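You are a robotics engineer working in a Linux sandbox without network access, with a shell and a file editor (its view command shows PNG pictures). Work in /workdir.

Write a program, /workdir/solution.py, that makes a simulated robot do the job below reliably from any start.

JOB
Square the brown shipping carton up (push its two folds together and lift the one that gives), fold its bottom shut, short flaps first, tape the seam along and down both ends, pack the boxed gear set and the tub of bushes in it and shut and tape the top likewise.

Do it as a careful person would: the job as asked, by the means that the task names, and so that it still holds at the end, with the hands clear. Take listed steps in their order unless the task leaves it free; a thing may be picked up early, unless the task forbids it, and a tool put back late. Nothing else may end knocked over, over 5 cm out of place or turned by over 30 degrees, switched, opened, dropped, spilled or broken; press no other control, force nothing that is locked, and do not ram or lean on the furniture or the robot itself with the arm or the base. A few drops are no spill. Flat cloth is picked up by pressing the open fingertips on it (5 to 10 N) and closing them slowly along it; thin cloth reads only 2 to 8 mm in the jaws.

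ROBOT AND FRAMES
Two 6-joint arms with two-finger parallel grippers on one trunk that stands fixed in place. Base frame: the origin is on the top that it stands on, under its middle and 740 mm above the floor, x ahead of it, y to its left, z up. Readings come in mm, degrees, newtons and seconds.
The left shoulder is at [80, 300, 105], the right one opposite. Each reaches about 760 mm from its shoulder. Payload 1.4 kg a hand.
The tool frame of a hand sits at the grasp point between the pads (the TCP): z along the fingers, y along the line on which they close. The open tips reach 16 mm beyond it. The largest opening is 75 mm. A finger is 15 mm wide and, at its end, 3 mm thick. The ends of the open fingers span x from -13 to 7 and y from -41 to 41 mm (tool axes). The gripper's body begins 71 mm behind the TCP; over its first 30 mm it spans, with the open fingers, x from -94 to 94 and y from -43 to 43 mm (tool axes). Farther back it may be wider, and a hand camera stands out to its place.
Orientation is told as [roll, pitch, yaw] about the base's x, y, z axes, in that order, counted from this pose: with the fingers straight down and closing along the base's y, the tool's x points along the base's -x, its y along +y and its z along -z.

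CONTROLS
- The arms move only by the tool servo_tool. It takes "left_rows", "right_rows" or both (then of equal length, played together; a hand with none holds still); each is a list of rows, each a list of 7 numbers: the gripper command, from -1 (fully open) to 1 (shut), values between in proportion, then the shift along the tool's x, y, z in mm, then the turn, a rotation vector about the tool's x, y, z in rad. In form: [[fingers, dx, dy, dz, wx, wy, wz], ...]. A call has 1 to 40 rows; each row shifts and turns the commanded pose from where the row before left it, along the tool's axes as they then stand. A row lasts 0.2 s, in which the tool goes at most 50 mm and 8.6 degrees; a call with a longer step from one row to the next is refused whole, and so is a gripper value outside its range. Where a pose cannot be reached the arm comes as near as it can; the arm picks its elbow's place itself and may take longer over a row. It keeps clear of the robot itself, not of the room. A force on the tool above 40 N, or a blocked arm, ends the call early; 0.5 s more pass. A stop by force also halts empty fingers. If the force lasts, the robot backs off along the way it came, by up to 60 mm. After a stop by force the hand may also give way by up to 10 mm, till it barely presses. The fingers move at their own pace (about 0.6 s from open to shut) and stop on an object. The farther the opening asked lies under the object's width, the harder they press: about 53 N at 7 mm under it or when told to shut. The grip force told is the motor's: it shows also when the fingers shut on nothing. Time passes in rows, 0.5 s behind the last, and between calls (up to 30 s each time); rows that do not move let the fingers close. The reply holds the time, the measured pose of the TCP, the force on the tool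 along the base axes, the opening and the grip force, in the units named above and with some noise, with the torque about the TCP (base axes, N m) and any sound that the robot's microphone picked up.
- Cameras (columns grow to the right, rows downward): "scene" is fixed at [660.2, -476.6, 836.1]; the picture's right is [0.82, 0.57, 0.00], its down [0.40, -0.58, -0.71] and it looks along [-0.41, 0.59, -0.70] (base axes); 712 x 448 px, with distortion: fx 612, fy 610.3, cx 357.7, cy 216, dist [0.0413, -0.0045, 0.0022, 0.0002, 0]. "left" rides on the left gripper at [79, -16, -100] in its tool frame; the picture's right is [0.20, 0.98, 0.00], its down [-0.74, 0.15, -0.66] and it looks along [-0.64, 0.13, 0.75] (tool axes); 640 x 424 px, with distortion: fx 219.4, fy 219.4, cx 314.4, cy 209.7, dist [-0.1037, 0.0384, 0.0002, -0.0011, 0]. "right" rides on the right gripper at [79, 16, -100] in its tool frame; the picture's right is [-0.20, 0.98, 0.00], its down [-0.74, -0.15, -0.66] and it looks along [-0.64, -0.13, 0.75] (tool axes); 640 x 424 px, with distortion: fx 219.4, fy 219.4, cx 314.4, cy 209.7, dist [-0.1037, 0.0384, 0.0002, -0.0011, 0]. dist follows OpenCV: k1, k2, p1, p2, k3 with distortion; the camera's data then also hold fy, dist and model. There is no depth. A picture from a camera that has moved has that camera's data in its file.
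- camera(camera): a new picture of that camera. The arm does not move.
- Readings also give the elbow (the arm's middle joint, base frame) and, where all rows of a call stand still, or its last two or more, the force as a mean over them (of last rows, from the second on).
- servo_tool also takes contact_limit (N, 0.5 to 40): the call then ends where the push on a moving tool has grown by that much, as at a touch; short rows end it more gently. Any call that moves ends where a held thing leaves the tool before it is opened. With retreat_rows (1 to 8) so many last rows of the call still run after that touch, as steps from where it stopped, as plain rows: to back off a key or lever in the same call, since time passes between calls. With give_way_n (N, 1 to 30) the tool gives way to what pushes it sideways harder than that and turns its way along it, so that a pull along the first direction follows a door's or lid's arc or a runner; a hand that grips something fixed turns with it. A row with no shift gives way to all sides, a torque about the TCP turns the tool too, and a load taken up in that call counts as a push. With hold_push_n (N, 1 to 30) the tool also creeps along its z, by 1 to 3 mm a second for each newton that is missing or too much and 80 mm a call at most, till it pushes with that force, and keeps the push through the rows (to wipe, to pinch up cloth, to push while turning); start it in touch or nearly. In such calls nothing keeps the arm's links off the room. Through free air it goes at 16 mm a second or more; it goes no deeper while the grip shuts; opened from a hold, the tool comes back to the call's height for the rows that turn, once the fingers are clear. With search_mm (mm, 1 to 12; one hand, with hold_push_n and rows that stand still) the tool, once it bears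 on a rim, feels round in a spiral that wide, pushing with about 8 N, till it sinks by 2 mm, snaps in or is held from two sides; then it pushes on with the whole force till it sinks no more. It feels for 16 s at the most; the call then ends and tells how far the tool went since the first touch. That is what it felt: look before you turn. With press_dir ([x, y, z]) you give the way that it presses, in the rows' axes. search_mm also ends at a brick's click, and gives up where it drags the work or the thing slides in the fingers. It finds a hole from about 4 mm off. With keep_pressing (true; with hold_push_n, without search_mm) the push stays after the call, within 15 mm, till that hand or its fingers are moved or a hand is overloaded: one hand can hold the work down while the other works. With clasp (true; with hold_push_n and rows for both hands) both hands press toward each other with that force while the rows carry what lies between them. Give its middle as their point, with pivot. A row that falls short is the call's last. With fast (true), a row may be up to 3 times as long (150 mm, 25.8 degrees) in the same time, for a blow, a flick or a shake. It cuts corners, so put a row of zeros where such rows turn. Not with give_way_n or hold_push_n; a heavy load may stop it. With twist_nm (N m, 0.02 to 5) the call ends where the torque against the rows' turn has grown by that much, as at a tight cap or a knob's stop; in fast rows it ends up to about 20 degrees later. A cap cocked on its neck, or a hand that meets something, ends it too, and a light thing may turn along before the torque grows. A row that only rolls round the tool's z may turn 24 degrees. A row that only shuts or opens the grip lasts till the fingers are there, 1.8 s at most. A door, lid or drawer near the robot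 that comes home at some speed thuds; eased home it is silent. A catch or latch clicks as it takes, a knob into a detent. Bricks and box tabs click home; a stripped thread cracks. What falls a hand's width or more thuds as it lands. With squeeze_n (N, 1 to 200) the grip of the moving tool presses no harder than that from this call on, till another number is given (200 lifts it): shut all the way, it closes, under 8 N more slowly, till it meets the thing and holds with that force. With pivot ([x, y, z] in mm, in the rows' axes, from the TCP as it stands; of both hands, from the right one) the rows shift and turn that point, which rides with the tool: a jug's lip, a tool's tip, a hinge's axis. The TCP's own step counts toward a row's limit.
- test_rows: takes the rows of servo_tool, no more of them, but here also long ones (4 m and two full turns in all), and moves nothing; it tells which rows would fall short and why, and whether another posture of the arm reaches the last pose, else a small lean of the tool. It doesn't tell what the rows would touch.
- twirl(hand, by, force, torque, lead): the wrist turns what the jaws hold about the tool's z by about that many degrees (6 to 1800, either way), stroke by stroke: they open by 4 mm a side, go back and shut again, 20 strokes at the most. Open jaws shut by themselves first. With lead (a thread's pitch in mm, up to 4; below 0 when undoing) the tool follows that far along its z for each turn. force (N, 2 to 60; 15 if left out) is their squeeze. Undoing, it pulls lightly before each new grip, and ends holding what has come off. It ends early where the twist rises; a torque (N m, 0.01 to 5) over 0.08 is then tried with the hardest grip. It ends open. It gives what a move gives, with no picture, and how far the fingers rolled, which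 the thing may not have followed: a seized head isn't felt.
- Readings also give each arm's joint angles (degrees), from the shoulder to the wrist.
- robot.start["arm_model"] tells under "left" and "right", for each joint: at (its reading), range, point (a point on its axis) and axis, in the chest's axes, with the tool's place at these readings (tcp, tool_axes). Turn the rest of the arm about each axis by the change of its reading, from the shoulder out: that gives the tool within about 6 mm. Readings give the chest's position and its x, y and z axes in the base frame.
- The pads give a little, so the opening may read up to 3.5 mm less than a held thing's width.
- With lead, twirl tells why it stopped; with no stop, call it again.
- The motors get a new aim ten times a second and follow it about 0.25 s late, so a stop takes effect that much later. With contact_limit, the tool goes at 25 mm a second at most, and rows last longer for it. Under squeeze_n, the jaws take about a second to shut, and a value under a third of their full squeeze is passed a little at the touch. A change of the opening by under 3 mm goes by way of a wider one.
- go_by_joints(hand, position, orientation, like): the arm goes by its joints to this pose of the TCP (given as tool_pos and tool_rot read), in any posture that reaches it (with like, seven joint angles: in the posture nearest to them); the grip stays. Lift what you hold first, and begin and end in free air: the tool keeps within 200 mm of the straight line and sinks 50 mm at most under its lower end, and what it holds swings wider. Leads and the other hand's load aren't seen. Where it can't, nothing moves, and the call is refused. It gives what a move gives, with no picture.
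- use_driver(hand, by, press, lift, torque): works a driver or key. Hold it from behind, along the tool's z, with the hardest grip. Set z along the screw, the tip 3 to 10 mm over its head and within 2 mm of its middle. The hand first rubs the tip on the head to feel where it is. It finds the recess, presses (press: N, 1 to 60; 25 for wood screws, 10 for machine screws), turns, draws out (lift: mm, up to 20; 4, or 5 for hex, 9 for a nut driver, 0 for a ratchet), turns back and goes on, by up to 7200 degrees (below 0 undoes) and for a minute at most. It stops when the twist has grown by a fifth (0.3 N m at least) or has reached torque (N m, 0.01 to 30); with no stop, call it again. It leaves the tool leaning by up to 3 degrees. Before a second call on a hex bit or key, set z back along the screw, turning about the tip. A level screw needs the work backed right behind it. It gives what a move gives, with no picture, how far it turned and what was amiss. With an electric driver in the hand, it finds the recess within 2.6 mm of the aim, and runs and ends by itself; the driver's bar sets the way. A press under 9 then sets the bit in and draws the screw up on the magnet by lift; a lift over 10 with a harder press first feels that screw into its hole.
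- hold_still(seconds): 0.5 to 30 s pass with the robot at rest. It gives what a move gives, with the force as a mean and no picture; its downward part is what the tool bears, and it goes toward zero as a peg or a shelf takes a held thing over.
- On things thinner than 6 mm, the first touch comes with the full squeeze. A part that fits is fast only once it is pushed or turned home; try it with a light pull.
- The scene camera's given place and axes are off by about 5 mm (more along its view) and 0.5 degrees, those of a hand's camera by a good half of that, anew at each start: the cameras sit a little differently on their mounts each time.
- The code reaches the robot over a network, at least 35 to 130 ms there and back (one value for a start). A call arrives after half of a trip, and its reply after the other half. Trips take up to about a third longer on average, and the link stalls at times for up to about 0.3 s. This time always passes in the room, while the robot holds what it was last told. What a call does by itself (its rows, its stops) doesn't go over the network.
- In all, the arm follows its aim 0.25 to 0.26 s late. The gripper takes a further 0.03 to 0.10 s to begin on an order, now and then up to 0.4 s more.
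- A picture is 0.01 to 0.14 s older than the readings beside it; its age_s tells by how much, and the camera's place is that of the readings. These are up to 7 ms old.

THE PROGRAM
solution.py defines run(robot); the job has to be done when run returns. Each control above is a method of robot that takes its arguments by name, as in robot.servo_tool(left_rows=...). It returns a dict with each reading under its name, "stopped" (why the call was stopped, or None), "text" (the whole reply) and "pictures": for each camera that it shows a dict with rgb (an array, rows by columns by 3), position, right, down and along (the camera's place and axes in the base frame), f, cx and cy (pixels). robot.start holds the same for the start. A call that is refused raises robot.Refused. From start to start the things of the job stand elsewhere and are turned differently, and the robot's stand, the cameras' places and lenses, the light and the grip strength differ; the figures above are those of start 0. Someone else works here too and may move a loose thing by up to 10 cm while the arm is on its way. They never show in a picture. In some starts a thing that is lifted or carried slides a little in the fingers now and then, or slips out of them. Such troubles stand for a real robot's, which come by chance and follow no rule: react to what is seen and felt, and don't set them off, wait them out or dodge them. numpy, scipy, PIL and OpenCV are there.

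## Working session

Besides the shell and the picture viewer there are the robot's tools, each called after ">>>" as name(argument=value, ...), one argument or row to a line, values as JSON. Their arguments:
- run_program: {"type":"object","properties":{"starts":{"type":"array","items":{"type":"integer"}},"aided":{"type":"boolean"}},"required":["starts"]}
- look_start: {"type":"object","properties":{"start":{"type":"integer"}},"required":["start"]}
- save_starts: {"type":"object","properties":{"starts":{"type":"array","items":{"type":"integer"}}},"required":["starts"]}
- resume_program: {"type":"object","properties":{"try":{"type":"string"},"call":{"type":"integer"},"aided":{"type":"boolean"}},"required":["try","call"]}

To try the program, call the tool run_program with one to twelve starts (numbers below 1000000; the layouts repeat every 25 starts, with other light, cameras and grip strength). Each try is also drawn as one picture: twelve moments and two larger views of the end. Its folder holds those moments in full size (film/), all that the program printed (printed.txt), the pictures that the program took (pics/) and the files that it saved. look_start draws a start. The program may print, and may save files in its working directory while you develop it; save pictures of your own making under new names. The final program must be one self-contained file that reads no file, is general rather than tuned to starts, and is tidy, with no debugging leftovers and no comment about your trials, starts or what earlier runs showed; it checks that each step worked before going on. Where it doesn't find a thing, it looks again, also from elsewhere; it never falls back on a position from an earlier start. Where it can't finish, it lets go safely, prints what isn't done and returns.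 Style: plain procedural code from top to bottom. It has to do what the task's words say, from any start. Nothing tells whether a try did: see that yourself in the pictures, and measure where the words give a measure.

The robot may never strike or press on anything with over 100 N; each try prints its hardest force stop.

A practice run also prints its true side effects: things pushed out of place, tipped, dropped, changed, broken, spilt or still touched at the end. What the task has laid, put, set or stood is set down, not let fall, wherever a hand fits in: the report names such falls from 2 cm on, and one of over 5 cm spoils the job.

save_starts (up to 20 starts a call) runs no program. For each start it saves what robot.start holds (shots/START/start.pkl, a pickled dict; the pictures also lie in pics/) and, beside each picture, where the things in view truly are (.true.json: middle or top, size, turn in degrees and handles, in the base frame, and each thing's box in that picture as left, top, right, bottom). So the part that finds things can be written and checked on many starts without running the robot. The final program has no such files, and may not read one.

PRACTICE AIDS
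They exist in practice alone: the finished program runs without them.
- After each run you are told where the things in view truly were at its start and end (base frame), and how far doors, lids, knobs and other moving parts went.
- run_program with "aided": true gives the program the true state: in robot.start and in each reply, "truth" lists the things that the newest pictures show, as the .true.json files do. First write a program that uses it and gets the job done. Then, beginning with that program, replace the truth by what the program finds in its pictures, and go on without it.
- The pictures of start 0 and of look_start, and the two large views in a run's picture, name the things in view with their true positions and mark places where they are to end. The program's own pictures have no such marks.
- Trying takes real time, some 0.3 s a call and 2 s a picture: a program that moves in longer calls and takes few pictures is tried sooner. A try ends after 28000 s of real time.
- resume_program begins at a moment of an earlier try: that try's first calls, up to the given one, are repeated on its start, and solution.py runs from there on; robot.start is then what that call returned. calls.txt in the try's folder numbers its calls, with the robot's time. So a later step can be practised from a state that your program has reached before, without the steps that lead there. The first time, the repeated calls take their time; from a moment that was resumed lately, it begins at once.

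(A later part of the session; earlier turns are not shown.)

```bash
cd /workdir; cat src/a_base.py src/b_see.py src/c_move.py
```

```text
import cv2
import numpy as np
from scipy.optimize import least_squares
from scipy.spatial.transform import Rotation

HANDS = ("left", "right")
SIDE = {"left": 1.0, "right": -1.0}
OTHER = {"left": "right", "right": "left"}
EX, EY, EZ = np.eye(3)
DOWN = np.diag([-1.0, 1.0, -1.0])

S = {}  # the robot, its last readings and all that is known of the room


class Trouble(Exception):
    """A step could not be done."""


# ---------------------------------------------------------------- frames

def unit(v):
    v = np.asarray(v, float)
    return v / np.linalg.norm(v, axis=-1, keepdims=True)


def wrap(deg):
    return (deg + 180.0) % 360.0 - 180.0


def sin(deg):
    return np.sin(np.radians(deg))


def cos(deg):
    return np.cos(np.radians(deg))


def atan2(y, x):
    return np.degrees(np.arctan2(y, x))


def rx(deg):
    c, s = cos(deg), sin(deg)
    return np.array([[1, 0, 0], [0, c, -s], [0, s, c]])


def ry(deg):
    c, s = cos(deg), sin(deg)
    return np.array([[c, 0, s], [0, 1, 0], [-s, 0, c]])


def rz(deg):
    c, s = cos(deg), sin(deg)
    return np.array([[c, -s, 0], [s, c, 0], [0, 0, 1]])


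def turn(vector):
    """Rotation matrix of a rotation vector in radians."""
    return cv2.Rodrigues(np.asarray(vector, float))[0]


def turn_vector(R):
    return Rotation.from_matrix(R).as_rotvec()


def frame(p=(0, 0, 0), R=None):
    T = np.eye(4)
    T[:3, 3] = p
    if R is not None:
        T[:3, :3] = R
    return T


def inv(T):
    return frame(-T[:3, :3].T @ T[:3, 3], T[:3, :3].T)


def at(T, points):
    """Points given in the frame T, told in its parent frame."""
    return np.asarray(points, float) @ T[:3, :3].T + T[:3, 3]


def between(A, B, t):
    R = A[:3, :3] @ turn(t * turn_vector(A[:3, :3].T @ B[:3, :3]))
    return frame(A[:3, 3] + t * (B[:3, 3] - A[:3, 3]), R)


def apart(A, B):
    """Distance (mm) and angle (degrees) between two poses."""
    c = (np.trace(A[:3, :3].T @ B[:3, :3]) - 1) / 2
    return np.linalg.norm(A[:3, 3] - B[:3, 3]), np.degrees(np.arccos(np.clip(c, -1, 1)))


def pointing(z, x):
    """Tool axes with the fingers along z and the camera's side toward x."""
    z = unit(z)
    y = unit(np.cross(z, x))
    return np.column_stack([np.cross(y, z), y, z])


# ---------------------------------------------------------------- kinematics

UPPER, FORE, FORE_BEND, WRIST = 264.0, 252.2, 13.76, 74.0
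TCP, TIP = np.array([44.0, 0.0, 166.3]), np.array([0.0, 0.0, 15.0])
Q_MIN = np.array([-148.0, -88.0, 2.0, -88.0, -88.0, -118.0])
Q_MAX = np.array([148.0, 118.0, 175.0, 88.0, 88.0, 118.0])


def foot(hand):
    return np.array([60.0, 300.0 * SIDE[hand], 105.0])


def chain(hand, q):
    """Tool pose, and a point and the axis of each joint."""
    R1 = rz(q[0])
    shoulder = foot(hand) + 20.0 * R1[:, 0]
    elbow = shoulder + UPPER * (R1 @ ry(q[1]))[:, 2]
    fore = elbow + FORE * (R1 @ ry(q[1] + q[2] - FORE_BEND))[:, 2]
    R4 = R1 @ ry(q[1] + q[2] + q[3])
    wrist = fore + WRIST * R4[:, 2]
    R = R4 @ rx(-q[4]) @ rz(q[5])
    points = np.array([foot(hand), shoulder, elbow, fore, wrist, wrist])
    axes = np.array([EZ, R1[:, 1], R1[:, 1], R1[:, 1], -R4[:, 0], R[:, 2]])
    return frame(wrist + R @ TCP, R), points, axes


def fk(hand, q):
    return chain(hand, q)[0]


def ik(hand, T):
    """Joint angles for a tool pose, and how many degrees the tightest joint has to spare."""
    R = T[:3, :3]
    w = T[:3, 3] - R @ TCP - foot(hand)
    q1 = atan2(w[1], w[0])
    L = rz(-q1) @ R
    q5 = np.degrees(np.arcsin(np.clip(L[1, 2], -1, 1)))
    pitch = (atan2(L[0, 2], L[2, 2]) + 40.0) % 360.0 - 40.0
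    M = rx(q5) @ ry(-pitch) @ L
    r = np.hypot(w[0], w[1]) - 20.0 - WRIST * sin(pitch)
    z = w[2] - WRIST * cos(pitch)
    c = (r * r + z * z - UPPER ** 2 - FORE ** 2) / (2 * UPPER * FORE)
    bend = np.degrees(np.arccos(np.clip(c, -1, 1)))
    q2 = atan2(r, z) - atan2(FORE * sin(bend), UPPER + FORE * cos(bend))
    q3 = bend + FORE_BEND
    q = np.array([q1, q2, q3, pitch - q2 - q3, q5, atan2(M[1, 0], M[0, 0])])
    spare = min((q - Q_MIN).min(), (Q_MAX - q).min(), bend - 10.0 - 100.0 * max(c - 1, 0))
    return q, spare


def joints(hand):
    a = S["now"][hand + "_joint angles"]
    s = SIDE[hand]
    return np.array([-s * a[0], a[1], a[3], a[4], s * (a[5] - 90.0), -s * a[6]])


def read_pose(hand):
    R = Rotation.from_euler("xyz", S["now"][hand + "_tool_rot"], degrees=True).as_matrix()
    return frame(S["now"][hand + "_tool_pos"], R @ DOWN)


# ---------------------------------------------------------------- shapes

FINGER_BALLS = np.array([[0, 1.5, 12, 4], [-3, 3, 0, 7], [-2, 6, -15, 9], [-16, 5, -13, 8], [-2, 10, -32, 12],
                         [-24, 9, -30, 11], [-2, 13, -50, 14], [-26, 13, -50, 14], [-50, 13, -54, 13],
                         [-76, 13, -62, 13]])
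PALM_BALLS = np.array([[-22, 22, -82, 24], [-22, -22, -82, 24], [-66, 22, -84, 26], [-66, -22, -84, 26],
                       [-44, 0, -112, 32], [-44, 0, -150, 31], [-44, 0, -180, 31], [-82, 0, -112, 20],
                       [10, -7, -115, 9], [35, -10, -115, 9], [58, -13, -112, 9], [82, -16, -108, 19]], float)


def hand_balls(hand, T, opening):
    """Balls (x, y, z, radius) that cover a hand, fingers first."""
    finger = FINGER_BALLS + [0, opening / 2, 0, 0]
    both = np.stack([finger, finger * [1, -1, 1, 1]], 1).reshape(-1, 4)
    balls = np.vstack([both, PALM_BALLS * [1, SIDE[hand], 1, 1]])
    return np.column_stack([at(T, balls[:, :3]), balls[:, 3]])


def arm_balls(hand, q, opening):
    """Balls that cover an arm, hand first."""
    T, p, a = chain(hand, q)
    back = rz(q[0]) @ ry(q[1] + q[2]) @ (-60.0 * EX)
    balls = [[*(p[4] + 62 * a[4]), 36], [*(p[3] + 25 * a[4] + 0.3 * (p[4] - p[3])), 36], [*p[3], 42]]
    balls += [[*(p[3] + t * (p[2] + back - p[3])), 35] for t in (0.2, 0.4, 0.6, 0.8)]
    balls += [[*(p[2] + 0.2 * back), 50]]
    balls += [[*(p[2] + t * (p[1] - p[2])), 38] for t in (0.2, 0.4, 0.6, 0.8)]
    balls += [[*p[1], 45], [*(p[0] - 60 * EZ), 42], [*(p[0] + [0, 75, -70]), 48], [*(p[0] + [0, -75, -70]), 48]]
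    return np.vstack([hand_balls(hand, T, opening), balls])


def block(T, low, high):
    """A box given by two corners in the frame T: its middle frame and half sizes."""
    low, high = np.asarray(low, float), np.asarray(high, float)
    return T @ frame((low + high) / 2), np.abs(high - low) / 2


def first_hit(origin, rays, blocks):
    """How far each ray goes till it meets one of the boxes, and which one."""
    best, which = np.full(len(rays), np.inf), np.full(len(rays), -1)
    for k, (T, half) in enumerate(blocks):
        o = T[:3, :3].T @ (origin - T[:3, 3])
        d = rays @ T[:3, :3] + 1e-12
        a, b = (-half - o) / d, (half - o) / d
        near, far = np.minimum(a, b).max(1), np.maximum(a, b).min(1)
        hit = (near < far) & (near > 0) & (near < best)
        best[hit], which[hit] = near[hit], k
    return best, which


def behind_balls(origin, points, balls, margin):
    d = points - origin
    reach = np.linalg.norm(d, axis=1)
    c = balls[:, :3] - origin
    along = (d / reach[:, None]) @ c.T
    off = (c * c).sum(1) - along ** 2
    size = balls[:, 3] + np.minimum(margin, 0.03 * np.linalg.norm(c, axis=1))
    return ((off < size ** 2) & (along > 0) & (along < reach[:, None] + balls[:, 3])).any(1)


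# ---------------------------------------------------------------- cameras

def camera_frame(picture):
    R = np.column_stack([picture["right"], picture["down"], picture["along"]])
    u, _, vt = np.linalg.svd(R)
    return frame(picture["position"], u @ vt)


def project(view, points, T=None):
    """Pixels of points; those outside the lens's field land far outside the picture."""
    X = at(inv(view["T"] if T is None else T), points)
    z = np.maximum(X[..., 2], 1e-3)
    x, y = X[..., 0] / z, X[..., 1] / z
    k1, k2, p1, p2, k3 = view["dist"]
    r2 = np.minimum(x * x + y * y, 4.5)
    s = 1 + r2 * (k1 + r2 * (k2 + r2 * k3))
    x, y = np.clip(x, -9, 9), np.clip(y, -9, 9)
    u = view["f"] * (x * s + 2 * p1 * x * y + p2 * (r2 + 2 * x * x)) + view["cx"]
    v = view["fy"] * (y * s + p1 * (r2 + 2 * y * y) + 2 * p2 * x * y) + view["cy"]
    return np.stack([u, v], -1)


def in_picture(view, uv, margin=2):
    h, w = view["rgb"].shape[:2]
    return (uv[..., 0] > margin) & (uv[..., 0] < w - 1 - margin) & (uv[..., 1] > margin) & (uv[..., 1] < h - 1 - margin)


def sample(image, uv):
    """Values of an image at pixels given in an array of any shape."""
    flat = np.asarray(uv, np.float32).reshape(-1, 2)
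    grid = np.resize(flat, (len(flat) // 1000 + 1, 1000, 2))
    out = cv2.remap(image, grid, None, cv2.INTER_LINEAR, borderMode=cv2.BORDER_REPLICATE)
    return out.reshape(-1, *image.shape[2:])[:len(flat)].reshape(*np.shape(uv)[:-1], *image.shape[2:])


# ---------------------------------------------------------------- where the arms truly are

STIFFNESS = np.radians([80.0, 80.0, 80.0, 10.0, 10.0, 10.0])  # N m a degree
DRAG = np.array([0.33, 0.22, 0.27, 0.85, 0.9, 0.8])  # degrees by which a moving joint without load trails
MID_POSTURE = np.array([0.0, 0.0, 100.0, 70.0, 0.0, 0.0])


def nudge(x):
    """A small change of pose from three shifts (mm) and three turns (degrees)."""
    return frame(x[:3], turn(np.radians(x[3:6])))


def joint_torques(hand, q, force, point=(0, 0, 0), torque=(0, 0, 0)):
    """Torques in the joints from a force (base axes) at a point of the tool."""
    T, p, a = chain(hand, q)
    return ((np.cross(at(T, point) - p, force) / 1000.0 + torque) * a).sum(1)


def weight_torques(hand, q):
    T, p, a = chain(hand, q)
    middles = np.array([p[0], (p[1] + p[2]) / 2, (p[2] + p[3]) / 2, (p[3] + p[4]) / 2 + 40 * a[4], p[4],
                        at(T, [-40, 0, -95])])
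    weights = np.triu(np.tile([0.0, 11.8, 9.8, 4.4, 3.4, 6.9], (6, 1)))
    lever = weights @ middles - weights.sum(1)[:, None] * p
    return (lever[:, 0] * a[:, 1] - lever[:, 1] * a[:, 0]) / 1000.0


def error_terms(hand, q, trailing=np.zeros(6)):
    """What the joints' errors grow with: nothing, load, play, the last move's way, and the angle."""
    g = weight_torques(hand, q)
    return np.array([np.ones(6), g, np.tanh(g / 0.03), np.tanh(3 * trailing),
                     sin(q - MID_POSTURE), cos(q - MID_POSTURE) - 1])


def stand(hand, errors):
    return frame(foot(hand)) @ nudge(errors[6]) @ frame(-foot(hand))


def true_fk(hand, q, terms=None, errors=None):
    errors = S["errors"][hand] if errors is None else errors
    terms = error_terms(hand, q) if terms is None else terms
    return stand(hand, errors) @ fk(hand, q + (terms * errors[:6]).sum(0))


def true_ik(hand, T):
    errors = S["errors"][hand]
    q, spare = ik(hand, inv(stand(hand, errors)) @ T)
    q = q - (error_terms(hand, q) * errors[:6]).sum(0)
    return q, min(spare + 6.0, (q - Q_MIN).min(), (Q_MAX - q).min())


def tool(hand):
    q = joints(hand)
    return true_fk(hand, q, error_terms(hand, q, S["told"][hand] - q))


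def aim(hand):
    return true_fk(hand, S["aim"][hand])


def opening(hand):
    return S["now"][hand + "_opening"]


# ---------------------------------------------------------------- moving

def take_over(hand):
    """Go on from the pose that is read, which the robot holds after a stop."""
    S["cmd"][hand] = read_pose(hand)
    S["told"][hand] = joints(hand)
    S["aim"][hand] = joints(hand)
    S["trim"][hand] = np.zeros(6)
    S["way"][hand] = np.zeros(6)
    S["push"][hand] = np.zeros(6)


def drag(hand, q):
    return DRAG + 0.145 * np.abs(weight_torques(hand, q) + lead(hand, q, S["push"][hand]) * STIFFNESS)


def lead(hand, q, push):
    """Degrees by which the command must lead q to bear the load and to give the push."""
    weight, middle = S["load"][hand]
    torques = joint_torques(hand, q, weight * EZ, middle) + joint_torques(hand, q, push[:3], S["tip"][hand], push[3:])
    return torques / STIFFNESS - 0.03 * weight_torques(hand, q)


def send(told, **options):
    """Command lists of joint angles for one hand or both; False if the robot stopped short."""
    count = max(len(qs) for qs in told.values())
    last = {h: S["told"][h] for h in told}
    pose = {h: S["cmd"][h] for h in told}
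    steps = []
    for k in range(count):
        goal = {h: np.clip(qs[min(k, len(qs) - 1)], Q_MIN + 2.5, Q_MAX - 2.5) for h, qs in told.items()}
        for parts in range(1, 60):
            qs = [{h: last[h] + (goal[h] - last[h]) * (i + 1) / parts for h in told} for i in range(parts)]
            poses = [{h: fk(h, q[h]) for h in told} for q in qs]
            far, angle = np.max([apart(a[h], b[h]) for a, b in zip([pose] + poses, poses) for h in told], axis=0)
            if far < 48 and angle < 8.3:
                break
        steps += zip(qs, poses)
        last, pose = goal, poses[-1]
    for k in range(0, len(steps), 40):
        rows = {h + "_rows": [] for h in told}
        for q, T in steps[k:k + 40]:
            for h in told:
                D = inv(S["cmd"][h]) @ T[h]
                rows[h + "_rows"].append([1 - S["jaws"][h] / 37.5, *D[:3, 3].tolist(), *turn_vector(D[:3, :3]).tolist()])
                S["cmd"][h], S["told"][h] = T[h], q[h]
        S["now"] = S["robot"].servo_tool(**rows, **options)
        if S["now"]["stopped"] or "out of reach" in S["now"]["text"]:
            print("The robot stopped short:", S["now"]["stopped"] or [l for l in S["now"]["text"].split("\n") if "out of reach" in l])
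            for h in told:
                take_over(h)
            return False
    return True


def follow(paths, pushes=None, **options):
    """Take the hands through lists of joint angles, leading them for friction, load and push."""
    told = {}
    for h, path in paths.items():
        wanted = np.asarray((pushes or {}).get(h, S["push"][h]), float)
        wanted = np.pad(wanted, [(0, 0)] * (wanted.ndim - 1) + [(0, 6 - wanted.shape[-1])])
        if wanted.ndim == 1:
            wanted = np.linspace(S["push"][h], wanted, len(path) + 1)[1:]
        told[h] = []
        for q, push in zip(path, wanted):
            S["way"][h] = np.clip(S["way"][h] + (q - S["aim"][h]) / 0.3, -1, 1)
            S["aim"][h], S["push"][h] = q, push
            told[h].append(q + drag(h, q) * S["way"][h] + S["trim"][h] + lead(h, q, push))
    return send(told, **options)


def through(paths, pushes=None, **options):
    """Take the hands through lists of tool poses."""
    solved = {h: [true_ik(h, T) for T in path] for h, path in paths.items()}
    if min(spare for path in solved.values() for _, spare in path) < -4:
        raise Trouble("a pose is out of reach")
    return follow({h: [q for q, _ in path] for h, path in solved.items()}, pushes, **options)


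def straight(goals, step=25.0, pushes=None, least=1, **options):
    """Move the tools in straight lines, by so many mm a row."""
    start = {h: aim(h) for h in goals}
    far, angle = np.max([apart(start[h], T) for h, T in goals.items()], axis=0)
    n = int(max(least, np.ceil(far / step), np.ceil(angle / min(7.0, step / 2))))
    return through({h: [between(start[h], T, (i + 1) / n) for i in range(n)] for h, T in goals.items()},
                   pushes, **options)


def settle(*hands, within=1.5, tries=3):
    """Trim the commands till free hands rest where they are aimed."""
    for _ in range(tries):
        off = [h for h in hands if apart(fk(h, joints(h)) @ frame(S["tip"][h]), fk(h, S["aim"][h]) @ frame(S["tip"][h]))[0] > within]
        if not off:
            return
        for h in off:
            miss = S["aim"][h] - joints(h)
            way = np.where(np.abs(miss) > 0.12, np.sign(miss), S["way"][h])
            S["trim"][h] += np.clip(miss, -3, 3) * np.where(way * S["way"][h] > 0.9, 0.9, 0.3)
            S["way"][h] = way
        follow({h: [S["aim"][h]] for h in off})


def jaws(widths, **options):
    """Open or shut the fingers to these widths."""
    S["jaws"].update(widths)
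    return send({h: [S["told"][h]] * 2 for h in widths}, **options)


def wait(seconds):
    S["now"] = S["robot"].hold_still(seconds=seconds)


def felt_torques(hand):
    """Torques in the joints from what the hand pushes on, beyond its load and the friction."""
    q = joints(hand)
    return (S["told"][hand] - q - lead(hand, q, np.zeros(6)) - drag(hand, q) * S["way"][hand]) * STIFFNESS


def felt_push(hand):
    """The force with which the hand's working point pushes."""
    q = joints(hand)
    J = np.column_stack([joint_torques(hand, q, e, S["tip"][hand]) for e in np.eye(3)])
    doubt = drag(hand, q) * STIFFNESS
    A = J / doubt[:, None]
    return np.linalg.solve(A.T @ A + 0.01 * np.eye(3), A.T @ (felt_torques(hand) / doubt))


def begin(robot):
    S.update(robot=robot, now=robot.start)
    for name in ("cmd", "told", "aim", "trim", "way", "push", "jaws", "load", "tip", "errors", "held", "things"):
        S[name] = {}
    for h in HANDS:
        take_over(h)
        S["jaws"][h], S["load"][h], S["tip"][h] = 75.0, (0.0, np.zeros(3)), np.zeros(3)
        S["errors"][h], S["held"][h] = np.zeros((8, 6)), np.zeros((0, 4))


def anchor(hand):
    """Make the robot's commanded pose a known one."""
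    T = S["cmd"][hand]
    angles = Rotation.from_matrix(T[:3, :3] @ DOWN).as_euler("xyz", degrees=True)
    S["now"] = S["robot"].go_by_joints(hand=hand, position=T[:3, 3].tolist(), orientation=angles.tolist())
```

```bash
cd /workdir; cat src/d_plan.py src/e_things.py src/h_work.py
```

```text
# ---------------------------------------------------------------- keeping clear

POLE = [block(np.eye(4), [-26, -26, 0], [26, 26, 900]), block(np.eye(4), [-45, -45, 0], [45, 45, 105]),
        block(np.eye(4), [-70, -70, 400], [70, 70, 1200])]
HAND_BALLS = 2 * len(FINGER_BALLS) + len(PALM_BALLS)
FOREARM, UPPER_ARM, FIXED = -13, -9, -5  # where these parts begin among an arm's balls
RANDOM = np.random.default_rng(0)


def ball_gap(a, b):
    return (np.linalg.norm(a[:, None, :3] - b[None, :, :3], axis=2) - a[:, None, 3] - b[None, :, 3]).min()


def block_gaps(balls, blocks):
    """For each ball, its distance from the nearest of the boxes."""
    T, half = np.array([b[0] for b in blocks]), np.array([b[1] for b in blocks])
    d = np.abs((balls[None, :, :3] - T[:, None, :3, 3]) @ T[:, :3, :3]) - half[:, None]
    return (np.linalg.norm(np.maximum(d, 0), axis=2) + np.minimum(d.max(2), 0)).min(0) - balls[:, 3]


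def body(hand, q, width=None):
    """Balls where an arm truly is, and those of what it holds."""
    errors = S["errors"][hand]
    q, base = q + errors[0], stand(hand, errors)
    balls = arm_balls(hand, q, max(S["jaws"][hand], opening(hand)) if width is None else width)
    balls[:, :3] = at(base, balls[:, :3])
    held = S["held"][hand].copy()
    if len(held):
        held[:, :3] = at(base @ fk(hand, q), held[:, :3])
    return balls, held


def own_gap(balls):
    """How far a hand keeps from its own arm."""
    return min(ball_gap(balls[:HAND_BALLS + 2], balls[UPPER_ARM:]), ball_gap(balls[HAND_BALLS - 2:HAND_BALLS], balls[FOREARM:UPPER_ARM]))


def room(hand, ignore=(), other=None, width=None):
    """A function that tells how many mm an arm at given joint angles keeps from everything."""
    blocks = POLE + [b for name, thing in S["things"].items() if name not in ignore for b in thing]
    mate = np.vstack(body(OTHER[hand], S["aim"][OTHER[hand]] if other is None else other))
    skip = 8 if "table" in ignore else 0

    def gap(q):
        balls, held = body(hand, q, width)
        moving = np.vstack([balls[:FIXED], held])
        low = balls[skip:FIXED] if skip else moving
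        return min(block_gaps(moving, blocks).min(), (low[:, 2] - low[:, 3]).min(), own_gap(balls),
                   ball_gap(held, balls[FOREARM:]) if len(held) else 1e3,
                   1e3 if "arm" in ignore else ball_gap(moving, mate))

    return gap


def route(hand, start, goal, gap, margin):
    """Joint angles to pass on a free way from start to goal."""
    ends = [(q, gap(q)) for q in (start, goal)]

    def free(a, b):
        t, span = 0.0, np.abs(b - a) @ [8.0, 8.0, 8.0, 5.0, 4.0, 3.0] + 1e-6
        while t < 1:
            q = a + t * (b - a)
            need = min([margin] + [g - 3 + 0.5 * np.abs(q - end).max() for end, g in ends])
            spare = gap(q) - need
            if spare < 0 or np.abs(ik(hand, fk(hand, q))[0] - q).max() > 1:
                return False
            t += max(spare, 15.0) / span
        return True

    if free(start, goal):
        return [start, goal]
    low = np.array([min(start[0], goal[0]) - 35, -55, 50, -60, -65, -112])
    high = np.array([max(start[0], goal[0]) + 35, 45, 155, 84, 65, 112])
    trees = [[(start, -1)], [(goal, -1)]]
    for k in range(1500):
        tree, facing = trees[k % 2], trees[1 - k % 2]
        target = np.clip(RANDOM.uniform(low, high), Q_MIN + 4, Q_MAX - 4)
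        i = int(np.argmin([np.linalg.norm(q - target) for q, _ in tree]))
        new = tree[i][0] + (target - tree[i][0]) * min(1.0, RANDOM.uniform(10, 50) / np.linalg.norm(target - tree[i][0]))
        if not free(new, tree[i][0]):
            continue
        tree.append((new, i))
        j = int(np.argmin([np.linalg.norm(q - new) for q, _ in facing]))
        if free(new, facing[j][0]):
            halves = []
            for nodes, n in ((tree, len(tree) - 1), (facing, j)):
                halves.append([])
                while n >= 0:
                    halves[-1].append(nodes[n][0])
                    n = nodes[n][1]
            way = halves[k % 2][::-1] + halves[1 - k % 2]
            for _ in range(25):
                a, b = np.sort(RANDOM.uniform(0, len(way) - 1, 2))
                qa, qb = (way[int(t)] + t % 1 * (way[int(t) + 1] - way[int(t)]) for t in (a, b))
                if int(a) < int(b) and free(qa, qb):
                    way = way[:int(a) + 1] + [qa, qb] + way[int(b) + 1:]
            return way
    raise Trouble("the %s arm finds no free way" % hand)


def travel(hand, goal, ignore=(), margin=22.0, pace=1.0):
    """Take a hand through free air to a pose or to joint angles."""
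    if np.ndim(goal) == 2:
        goal, spare = true_ik(hand, goal)
        if spare < -3:
            raise Trouble("a pose is out of the %s arm's reach" % hand)
    if np.abs(joints(hand) - S["aim"][hand]).max() > 3.5:
        say('ANCHOR', hand, joints(hand) - S["aim"][hand])  #D
        anchor(hand)
    way = route(hand, S["aim"][hand], goal, room(hand, ignore), margin)
    fine = np.vstack([np.linspace(a, b, int(np.abs(b - a).max() / 3) + 2) for a, b in zip(way, way[1:])])
    poses = [fk(hand, q) for q in fine]
    costs = np.array([apart(a, b) for a, b in zip(poses, poses[1:])]) / [36.0, 7.0]
    rows = np.r_[0, np.cumsum(np.maximum(costs.max(1), np.abs(np.diff(fine, axis=0)).max(1) / 7.0) + 1e-9)] / pace
    steps = np.r_[0.45, np.ones(int(rows[-1])), 0.45, 0.15]
    marks = np.cumsum(steps) / steps.sum() * rows[-1]
    S["trim"][hand], S["push"][hand] = np.zeros(6), np.zeros(6)
    if not follow({hand: np.column_stack([np.interp(marks, rows, column) for column in fine.T])}):
        raise Trouble("the %s arm was stopped on its way" % hand)



def lean(azimuth, tilt, roll):
    """Tool axes: the fingers tilt from straight down toward an azimuth; without roll the camera is on top."""
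    return rz(azimuth) @ ry(-tilt) @ rz(180 + roll) @ DOWN


def tip_at(point, R):
    return frame(point, R) @ frame(-TIP)


def ease(hand, T, shapes, width=0.0, mate=None):
    """How well a pose at work suits an arm: the least of its clearances, in mm."""
    q, spare = true_ik(hand, T)
    balls, _ = body(hand, q, width)
    others = POLE + [b for name, thing in S["things"].items() if name != "carton" for b in thing]
    gaps = [2.0 * spare - 8, block_gaps(balls[:FIXED], others).min(), (balls[8:FIXED, 2] - balls[8:FIXED, 3]).min() + 8,
            own_gap(balls) - 4]
    if shapes:
        gaps.append(block_gaps(balls[10:FIXED], shapes).min() + 8)
    if mate is not None:
        gaps.append(ball_gap(balls[:FIXED], mate) + 4)
    return np.array(gaps)


def touching(point, R, way):
    """The pose in which the fingertips, moving that way, just meet a face at the point."""
    corners = np.array([[x, y, 16.0] for x in (-12, 7) for y in (-3, 3)]) - TIP
    corners = corners @ R.T
    share = np.exp((corners @ way - (corners @ way).max()) / 1.5)
    return tip_at(point - share @ corners / share.sum(), R)


def easiest(hand, choices, path, shapes, width=0.0, mates=None, enough=20.0):
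    """The first choice whose path(choice) suits the arm well among the shapes at each pose, or else the best."""
    best = (-np.inf, None)
    for choice in choices:
        poses = path(choice)
        score = min(2.0 * ik(hand, T)[1] for T in poses)
        for T, near, mate in zip(poses, shapes, mates or [None] * len(poses)):
            if score > best[0]:
                score = min(score, ease(hand, T, near, width, mate).min())
        if score > best[0]:
            best = (score, choice)
        if score > enough:
            break
    say('easiest', hand, round(best[0]), np.array(best[1]))  #D
    return best[1]


def leans(azimuths, tilts, rolls):
    """All blends of these angles, those that stand early in the lists first."""
    ranked = sorted(np.ndindex(len(azimuths), len(tilts), len(rolls)), key=sum)
    return [(azimuths[i], tilts[j], rolls[k]) for i, j, k in ranked]


# ---------------------------------------------------------------- the things of the job

LONG, WIDE, HIGH, CARD, FLAP = 210.0, 150.0, 96.0, 4.0, 75.0
FLAT = 2.0  # the angle between the walls of the flat carton
ON_SIDE = rx(90)
ROLLER, ROLLER_RADIUS = np.array([141.0, -44.0, 29.0]), 12.0
GUN_GRIP = frame([-58, -17, 20], pointing(-EZ, EX))
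GUN_BALLS = np.array([[141, -44, 16, 14], [141, -44, 42, 14], [115, -25, 14, 16], [115, -25, 44, 16], [90, -15, 29, 30],
                      [58, 8, 29, 37], [33, 33, 29, 37], [8, 8, 29, 37], [33, -17, 29, 37], [-25, -17, 15, 25],
                      [-110, -17, 29, 20], [-140, -17, 29, 20]], float)


def carton(T, angle, flaps=None):
    """A carton's state. Its frame is at its middle, x along the seam and z toward flaps 0 to 3."""
    return {"T": T, "angle": float(angle), "flaps": np.zeros(8) if flaps is None else np.array(flaps, float)}


def wall_frames(box):
    """The middles of the walls' inner faces (short, short, long, long), each with y pointing inward."""
    T, a = box["T"], box["angle"]
    across = WIDE / 2 * np.array([cos(a), sin(a), 0])
    return [T @ frame(-LONG / 2 * EX, rz(a - 180)), T @ frame(LONG / 2 * EX, rz(a)),
            T @ frame(-across), T @ frame(across, rz(180))]


def flap_frame(box, k, angle=None):
    """A flap's frame on its crease: z toward its free edge, y toward its inner side."""
    upright = frame(R=np.eye(3) if k < 4 else ry(180))
    crease = HIGH / 2 - (CARD if k % 4 < 2 else 0)
    return wall_frames(box)[k % 4] @ upright @ frame(crease * EZ, rx(-(box["flaps"][k] if angle is None else angle)))


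def carton_blocks(box):
    """Four walls and eight flaps."""
    halves = [WIDE / 2, WIDE / 2, LONG / 2, LONG / 2]
    tops = [HIGH / 2 - CARD] * 2 + [HIGH / 2] * 2
    walls = [block(W, [-w, -CARD, -h], [w, 0, h]) for W, w, h in zip(wall_frames(box), halves, tops)]
    return walls + [block(flap_frame(box, k), [3 - halves[k % 4], -CARD, 0], [halves[k % 4] - 3, 0, FLAP])
                    for k in range(8)]


def lying(fold, angle):
    """The carton on its side; fold is a frame on the table at the fold that stays down."""
    return carton(fold @ frame([(LONG + WIDE * cos(angle)) / 2, 0, CARD + WIDE / 2 * sin(angle)], ON_SIDE), angle)


def moved(box, T):
    return carton(T, box["angle"], box["flaps"])


def spun(box):
    """The same carton, told in a frame that is turned half round its z."""
    return carton(box["T"] @ frame(R=rz(180)), box["angle"], box["flaps"][[1, 0, 3, 2, 5, 4, 7, 6]])


def upended(box):
    """The same carton, told in a frame that is turned half round its x."""
    return carton(box["T"] @ frame(R=rx(180)), 180 - box["angle"], box["flaps"][[4, 5, 7, 6, 0, 1, 3, 2]])


def yaw_of(T):
    return atan2(T[1, 0], T[0, 0])


def spot(x, y, yaw, z=0.0):
    return frame([x, y, z], rz(yaw))


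def note_carton(box):
    S["box"], S["things"]["carton"] = box, carton_blocks(box)
    return box


# ---------------------------------------------------------------- squaring the carton

HOME = np.array([0.0, -5.0, 95.0, 65.0, 0.0, 0.0])


def tip(hand):
    return at(tool(hand), S["tip"][hand])


def shifted(T, by):
    return frame(by) @ T


def use_fingertips(widths):
    for h in widths:
        S["tip"][h] = TIP
    if any(abs(S["jaws"][h] - w) > 0.5 for h, w in widths.items()):
        jaws(widths, squeeze_n=200)


def low_fold(box):
    """The frame on the table at the fold that stays down."""
    corner = at(box["T"], [-(LONG + WIDE * cos(box["angle"])) / 2, -WIDE / 2 * sin(box["angle"]), 0])
    return spot(corner[0], corner[1], yaw_of(box["T"]))


def square_up():
    """Push the folds together and lift the one that gives, till the walls stand."""
    fold = low_fold(S["box"])
    along, yaw = fold[:3, 0], yaw_of(fold)
    lifter = "left" if along[1] > 0 else "right"
    stop, s = OTHER[lifter], SIDE[lifter]
    use_fingertips({lifter: 0, stop: 0})

    def lifting(point, tilt, skew=0.0):
        return tip_at(point, lean(yaw + 180 - s * skew, tilt, -90 * s))

    def stopping(point, tilt):
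        return tip_at(point, lean(yaw, tilt, 90 * s))

    rest = at(fold, [-9, 0, -2])
    travel(lifter, lifting(at(fold, [385, 0, 35]), 15, 8))
    travel(stop, stopping(at(fold, [-20, 0, 35]), 30))
    straight({lifter: lifting(at(fold, [380, 0, 3]), 15, 8), stop: stopping(at(fold, [-12, 0, 3]), 30)}, 6)
    straight({stop: stopping(rest, 30)}, 3, {stop: 2 * along - 8 * EZ}, least=3)
    straight({lifter: lifting(at(fold, [346, 0, 2]), 15, 8)}, 4)
    straight({lifter: aim(lifter), stop: aim(stop)}, 4, {lifter: -4 * along, stop: 6 * along - 11 * EZ}, least=2)
    corner = tip(stop) * [1, 1, 0] + 2 * EZ
    span = np.linalg.norm((tip(lifter) - corner)[:2])
    along = unit((tip(lifter) - corner) * [1, 1, 0])

    def slope(rise):
        return along * cos(rise) + EZ * sin(rise)

    def squeezing(rise, bevel, tilt):
        return {lifter: lifting(corner + (span - 3) * slope(rise), bevel - rise), stop: stopping(rest, tilt)}

    straight(squeezing(8, 15, 30), 8)
    straight(squeezing(14, 3, 42), 8, {lifter: -6 * slope(14)})
    # The walls part when the fingertips bear right on the creases, so they are rolled over the folds.
    parted = False
    for force, bevel, tilt in ((19, 3, 52), (20, 3, 42), (21, 3, 32), (24, 3, 52), (25, 3, 42), (25, 9, 30),
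                               (28, 18, 50), (29, 12, 38), (30, 6, 24), (30, 0, 42), (30, 16, 52), (30, 8, 24)):
        straight(squeezing(14, bevel, tilt), 4, {lifter: -force * slope(14), stop: 0.65 * force * along - 14 * EZ}, least=4)
        parted = span - np.linalg.norm(tip(lifter) - tip(stop)) > 13
        say('squeeze', force, bevel, tilt, round(span - np.linalg.norm(tip(lifter) - tip(stop)), 1))  #D
        if parted:
            break
    straight({h: aim(h) for h in HANDS}, 4, {lifter: -9 * slope(14), stop: 6 * along - 9 * EZ}, least=3)
    fold = spot(*(corner + 4 * along)[:2], atan2(along[1], along[0]))
    if not parted:
        straight(squeezing(0, 15, 30), 8)
        straight({lifter: shifted(aim(lifter), 30 * along + 5 * EZ), stop: shifted(aim(stop), 20 * EZ - 12 * along)},
                 8, {h: np.zeros(3) for h in HANDS})
        note_carton(lying(fold, FLAT))
        return
    folds = [at(fold, [LONG + WIDE * cos(a), 0, CARD + WIDE * sin(a)]) for a in np.arange(40, 107, 3.0)]
    path = [lifting(p + 9 * along - 12 * EZ, -5) for p in folds]
    straight({lifter: path[0], stop: stopping(rest, 50)}, 5, {lifter: -6 * slope(16)}, least=4)
    through({lifter: path}, {lifter: [-5 * unit(p - corner) for p in folds]})
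    wait(10)
    show(lifter); tell()  #D
    through({lifter: path[:2:-2]}, {lifter: np.zeros(3)})
    straight({lifter: shifted(aim(lifter), 30 * along + 15 * EZ)}, 15)
    tell()  #D
    note_carton(lying(fold, 61))
    overbend(fold, lifter)


def overbend(fold, hand):
    """Lean the walls well past upright and hold them there, since the creases spring back."""
    along, stop = fold[:3, 0], OTHER[hand]
    use_fingertips({hand: 36})

    def straddling(angle, off=0.0):
        top = 2 * CARD + WIDE * sin(angle)
        wall = (CARD + (top - 19 - CARD) * cos(angle)) / sin(angle)
        point = at(fold, [LONG + wall - 15.3 + 0.7 * off, 0, top - 9.5 + 0.7 * off])
        return tip_at(point, lean(yaw_of(fold) + 180, 32, -90 * SIDE[hand]))

    def push(angle, spring):
        steep = np.interp(angle, [60, 100, 135], [38, 70, 88])
        return max(4.0, spring / sin(angle - steep)) * -(along * cos(steep) + EZ * sin(steep))

    def rising(angles):
        through({hand: [straddling(a) for a in angles]}, {hand: [push(a, (a - 55) / 16) for a in angles]})

    straight({hand: straddling(61, 30)}, 15)
    straight({hand: straddling(61)}, 6)
    rising(np.linspace(61, 103, 14))
    show(hand); tell()  #D
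    straight({stop: shifted(aim(stop), 12 * EZ - 15 * along)}, 8, {stop: np.zeros(3)})
    note_carton(lying(fold, 103))
    travel(stop, HOME, margin=12)
    tell()  #D
    rising(np.linspace(103, 138, 12)[1:])
    wait(16)
    show(hand); tell()  #D
    back = np.linspace(138, 82, 15)[1:]
    through({hand: [straddling(a) for a in back]}, {hand: [push(max(a, 110), (a - 82) / 12) for a in back]})
    show(hand); tell()  #D
    straight({hand: straddling(82, 30)}, 6, {hand: np.zeros(3)})
    note_carton(lying(fold, 80))
```

```bash
cd /workdir; cat src/i_turn.py src/j_fold.py src/x_dev.py lib.py
```

```text
# ---------------------------------------------------------------- moving the carton between both hands

CLASP = 7.0  # newtons


def facing_walls(box, pair):
    """Which of two opposite walls is on each hand's side."""
    return {h: max(pair, key=lambda k: SIDE[h] * wall_frames(box)[k][1, 3]) for h in HANDS}


def clasp(pair, way, above=0.0, driver=None):
    """Take the carton by two opposite walls through a list of poses.

    Each hand presses a little toward a fold, which keeps the walls square. With driver, the
    right hand has its fingers spread, starts with these axes and turns with the carton.
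    """
    box = S["box"]
    boxes = [box] + [moved(box, T) for T in way]
    picks = np.linspace(0, len(way), 4).round().astype(int)
    shapes = [carton_blocks(boxes[i]) for i in picks]
    widths = {"left": 0.0, "right": 0.0 if driver is None else 52.0}
    aside = np.clip(0.5 * (93.0 - box["angle"]), -4, 9)
    paths, inward, spots = {}, {}, {}
    for h, k in facing_walls(box, pair).items():
        local = above * wall_frames(box)[k][2, :3] * [1, 0, 1] + [aside if k < 2 else -aside, -CARD, 0]
        points = spots[h] = [at(wall_frames(b)[k], local) for b in boxes]
        inward[h] = [wall_frames(b)[k][:3, 1] for b in boxes]
        if widths[h]:
            axes = [(b["T"] @ inv(box["T"]))[:3, :3] @ driver for b in boxes]
        else:
            s = SIDE[h]
            choices = leans(-s * np.array([90, 75, 105, 65, 50, 120]), (58, 50, 42), s * np.array([-80, -60, -35, 0, 135, -135, 90]))
            best = easiest(h, choices, lambda c: [touching(points[i], lean(*c), inward[h][i]) for i in picks], shapes, enough=26)
            axes = [lean(*best)] * len(boxes)
        paths[h] = [touching(p, R, n) for p, R, n in zip(points, axes, inward[h])]
    pushes = {h: CLASP * unit(np.subtract(spots[OTHER[h]], spots[h])) for h in HANDS}
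    use_fingertips(widths)
    for h in HANDS:
        travel(h, shifted(paths[h][0], -18 * inward[h][0]), margin=14)
    settle(*HANDS, within=3.0)
    straight({h: shifted(paths[h][0], 2 * inward[h][0]) for h in HANDS}, 5)
    straight({h: paths[h][0] for h in HANDS}, 5, {h: pushes[h][0] for h in HANDS}, least=3)
    slack = sum((tool(h) @ frame(TIP) - aim(h) @ frame(TIP))[:3, 3] @ inward[h][0] for h in HANDS)
    say('slack', round(slack, 1)); onwalls(pair)  #D
    paths = {h: [shifted(T, slack / 2 * n) for T, n in zip(paths[h], inward[h])] for h in HANDS}
    through({h: paths[h][1:] for h in HANDS}, {h: pushes[h][1:] for h in HANDS})
    onwalls(pair); tell()  #D
    through({h: [shifted(paths[h][-1], -d * inward[h][-1]) for d in (0, 0, 4, 10, 20)] for h in HANDS},
            {h: [f * pushes[h][-1] for f in (0.5, 0.1, 0, 0, 0)] for h in HANDS})
    note_carton(boxes[-1])


def glide(A, B, step=12.0):
    """Poses from A to B, starting and ending gently."""
    far, angle = apart(A, B)
    n = int(max(far / step, angle / (step / 2.5))) + 2
    return [between(A, B, t) for t in np.cumsum(np.r_[0.5, np.ones(n - 2), 0.5]) / (n - 1)]


def carry(pair, x, y, by=0.0):
    """Move the carton to a place and turn it by so many degrees."""
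    T = S["box"]["T"]
    goal = frame([x, y, T[2, 3]], rz(by) @ T[:3, :3])
    clasp(pair, [shifted(T, 5 * EZ)] + glide(shifted(T, 6 * EZ), shifted(goal, 6 * EZ)) + [goal], 20.0)


def quarter_turn(pair, sign, x):
    """Lift the carton, turn it a quarter round the line between the hands and set it down."""
    box = S["box"]
    T = box["T"]

    def raised(t, gap):
        R = ry(90 * sign * t) @ T[:3, :3]
        low = min(B[2, 3] - np.abs(B[2, :3]) @ half for B, half in carton_blocks(moved(box, frame(R=R))))
        return frame([T[0, 3] + t * (x - T[0, 3]), T[1, 3], gap - low], R)

    way = [raised(0, g) for g in (4, 10)] + [raised(t, 16) for t in np.linspace(0, 1, 21)] + [raised(1, g) for g in (10, 5, 0)]
    clasp(pair, way, driver=ry(14 - 45 * sign) @ lean(90, 57, 180))


# ---------------------------------------------------------------- folding flaps

def bent(box, pair, angle):
    flaps = box["flaps"].copy()
    flaps[list(pair)] = angle
    return carton(box["T"], box["angle"], flaps)


def fold_pair(pair, end, reach, tilts, rest):
    """Fold two opposite flaps at once, a hand on each, and hold them till the creases have set."""
    box = S["box"]
    angles = np.linspace(0, end, int(end / 5))
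    picks = np.linspace(0, len(angles) - 1, 4).round().astype(int)
    shapes = [carton_blocks(bent(box, pair, angles[i])) for i in picks]
    paths, normals = {}, {}
    for h, wall in facing_walls(box, [k % 4 for k in pair]).items():
        frames = [flap_frame(box, wall + pair[0] // 4 * 4, a) for a in angles]
        normals[h] = np.array([F[:3, 1] for F in frames])
        azimuth = atan2(normals[h][0][1], normals[h][0][0])
        paths[h] = [touching(at(F, [0, -CARD, reach]), lean(azimuth, np.interp(a, [20, end], tilts), 180), F[:3, 1])
                    for F, a in zip(frames, angles)]
        say('fold', h, [round(ease(h, paths[h][i], s).min()) for i, s in zip(picks, shapes)])  #D
    pushes = {h: normals[h] * np.interp(angles, [0, 45], [0, 4.0])[:, None] for h in HANDS}
    use_fingertips({h: 0.0 for h in HANDS})
    for h in HANDS:
        travel(h, shifted(paths[h][0], -20 * normals[h][0]), margin=14)
    settle(*HANDS, within=3.0)
    straight({h: paths[h][0] for h in HANDS}, 8)
    through(paths, pushes)
    tell()  #D
    wait(15)
    show('left'); show('right'); tell()  #D
    back = np.flatnonzero(angles > rest - 8)[::-2]
    through({h: [paths[h][i] for i in back] for h in HANDS}, {h: np.zeros(3) for h in HANDS})
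    straight({h: shifted(aim(h), -25 * normals[h][back[-1]]) for h in HANDS}, 12)
    note_carton(bent(box, pair, rest))

import pickle, time, copy, sys, traceback
np.set_printoptions(suppress=True,linewidth=220,precision=1)
LOG=[]; OUT=open('out.txt','w')
def say(*a): print(*a,file=OUT); OUT.flush()
class Counted:
    def __init__(s,robot,n=0): s.r=robot; s.n=n; s.start=robot.start; s.Refused=robot.Refused; s.truth=robot.start.get('truth')
    def __getattr__(s,name):
        def f(**k):
            r=getattr(s.r,name)(**k); s.n+=1; s.truth=r.get('truth',s.truth)
            extra=[l for l in r['text'].split('\n') if not l.startswith(('t:','left_','right_','chest','left joints','right joints','stops so'))]
            if extra and name!='camera': say('  !',s.n,str(extra)[:400])
            return r
        return f
def mark(name):
    pickle.dump((S['robot'].n,{k:v for k,v in S.items() if k not in('robot',)}),open(f'state_{name}.pkl','wb')); say('MARK',name,'call',S['robot'].n,'t',S['now']['t'])
def restore(robot,path):
    n,st=pickle.load(open(path,'rb')); S.update(st); S['robot']=Counted(robot,n)
def snap(*cams,tag=''):
    for c in cams:
        r=S['robot'].camera(camera=c); p=dict(r['pictures'][c])
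        LOG.append(dict(cam=c,tag=tag,pic=p,now={k:v for k,v in S['now'].items() if k not in('pictures','text','truth')},truth=r.get('truth'),told=dict(S['told'])))
    return p
def dump(): pickle.dump(LOG,open('log.pkl','wb'))
def truth(): return {t['name'].replace('brown shipping carton','c'):t for t in S['robot'].truth}
def tell(tag=''):
    T=truth(); s=''
    for n in sorted(T):
        t=T[n]
        if 'now' in t and (abs(t['now'])>1 and 'back wall' not in n): s+=' '+''.join(w[0] for w in n.split()[1:])+'=%.1f'%t['now']
        elif n=='c' or (n=='red tape gun' and t['centre'][2]>32): s+=f" {n[:3]}{[int(x) for x in t['centre']]} y{t.get('yaw')} t{t.get('tilt')}"
    say('   T',tag,s)
def show(h,tag=''):
    n=S['now']; tip=frame(S['tip'][h]); A=aim(h)@tip; T=tool(h)@tip
    extra=[l for l in n['text'].split('\n') if not l.startswith(('t:','left_','right_','chest','left joints','right joints','stops so'))]
    say(tag,S['robot'].n,n['t'],h[0],'aim',A[:3,3].round(0),'d',(T-A)[:3,3].round(1),'push',felt_push(h).round(1),n[h+'_opening'],extra or '')
def cal9():
    for h in HANDS:
        z=np.load(f'/workdir/v/cal9_{h}.npy').reshape(8,6); S['errors'][h]=z[[0,2,3,4,5,6,7,1]]
LIMIT=500
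def watchdog():
    import threading, os, faulthandler
    def bark():
        say('WATCHDOG'); faulthandler.dump_traceback(file=OUT); OUT.flush()
        try: dump()
        finally: os._exit(3)
    t=threading.Timer(LIMIT,bark); t.daemon=True; t.start(); return t
def run(robot):
    dog=watchdog(); t0=time.time()
    try: trial(robot)
    except Exception: say(''.join(l[:150]+'\n' for l in traceback.format_exc().split('\n') if '^^' not in l)[-900:])
    dump(); dog.cancel(); say('real',round(time.time()-t0))
_send=send
def send(told,**k):
    ok=_send(told,**k)
    if not ok and not S.get('lenient'): raise Trouble('stopped '+S['now']['text'].split('\n')[-1])
    return ok
def ang():
    T=truth(); return [T[n]['now'] for n in ('c left wall','c right wall') if n in T][0]

WALLS=['left','right','front','back']
def true_box(T=None):
    T=T or truth(); names=[f'c {w} wall' for w in WALLS]+[f'c {w} {e} flap' for e in ('bottom','top') for w in WALLS]; names[2]='c'
    old=S.setdefault('tb',dict(a=2.,f=np.zeros(8)))
    for n in names[:2]:
        if n in T: old['a']=T[n]['now']
    if names[3] in T: old['a']=180-T[names[3]]['now']
    for k in range(8):
        if names[4+k] in T: old['f'][k]=T[names[4+k]]['now']
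    B=carton_blocks(carton(np.eye(4),old['a'],old['f'])); I=[i for i,n in enumerate(names) if n in T]
    P=np.array([B[i][0][:3,3] for i in I]); Q=np.array([T[names[i]]['centre'] for i in I])
    R=Rotation.align_vectors(Q-Q.mean(0),P-P.mean(0))[0].as_matrix()
    return carton(frame(Q.mean(0)-R@P.mean(0),R),old['a'],old['f'])
def like(b,guess):
    return min([b,spun(b)],key=lambda c:apart(c['T'],guess['T'])[1])
def tell(tag=''):
    b=true_box(); b=like(b,S['box']) if 'box' in S else b
    e=Rotation.from_matrix(b['T'][:3,:3]).as_euler('xyz',degrees=True)
    say('   T',tag,b['T'][:3,3].round(0),'rpy',e.round(0),'a',round(b['angle'],1),b['flaps'].round(0))
def true_find(guess=None):
    return note_carton(like(true_box(),guess or S['box']))
_through=through
def through(paths,pushes=None,**o):
    n=max(len(p) for p in paths.values()); m=S.get('split')
    if not m or n<=m+2: return _through(paths,pushes,**o)
    for i in range(0,n,m):
        ok=_through({h:p[i:i+m] for h,p in paths.items()},pushes and {h:(p[i:i+m] if np.ndim(p)==2 else p) for h,p in pushes.items()},**o)
        S.get('each',lambda:[show(h,' .') for h in paths])()
        [snap(c) for c in S.get('cams',['scene'])]; tell()
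    return ok
def onwalls(pair=(0,1)):
    b=like(true_box(),S['box'])
    say('  on',*[at(inv(wall_frames(b)[k]),tip(h)).round(0) for h,k in facing_walls(b,pair).items()])
import glob,pickle,numpy as np
for f in sorted(glob.glob('/workdir/src/[a-w]_*.py')): exec(open(f).read())
np.set_printoptions(suppress=True,precision=1,linewidth=200)
class Fake:
    def __init__(s,k): s.start=pickle.load(open(f'/workdir/shots/{k}/start.pkl','rb'))
TIP=np.array([0,0,15.])
def chk(h,T,w=0,ign=('arm','table')):
    q,sp=ik(h,T); return q.round(0),round(sp),round(room(h,ign,width=w)(q))
begin(Fake(9))
import itertools
def search(h,pts,boxes,azs,tilts,rolls,width=0,top=6,daz=None):
    out=[]
    shapes=[carton_blocks(b) if isinstance(b,dict) else b for b in boxes]
    daz=daz if daz is not None else [0]*len(pts)
    for az,t,r in itertools.product(azs,tilts,rolls):
        worst=None
        for p,sh,d in zip(pts,shapes,daz):
            T=tip_at(p,lean(az+d,t,r))
            if ik(h,T)[1]<0: worst=None;break
            e=ease(h,T,sh,width); worst=e if worst is None else np.minimum(worst,e)
        if worst is not None: out.append((round(worst.min()),az,t,r,worst.round(0)))
    out.sort(key=lambda o:-o[0])
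    for o in out[:top]: print('  ',h,*o)
```

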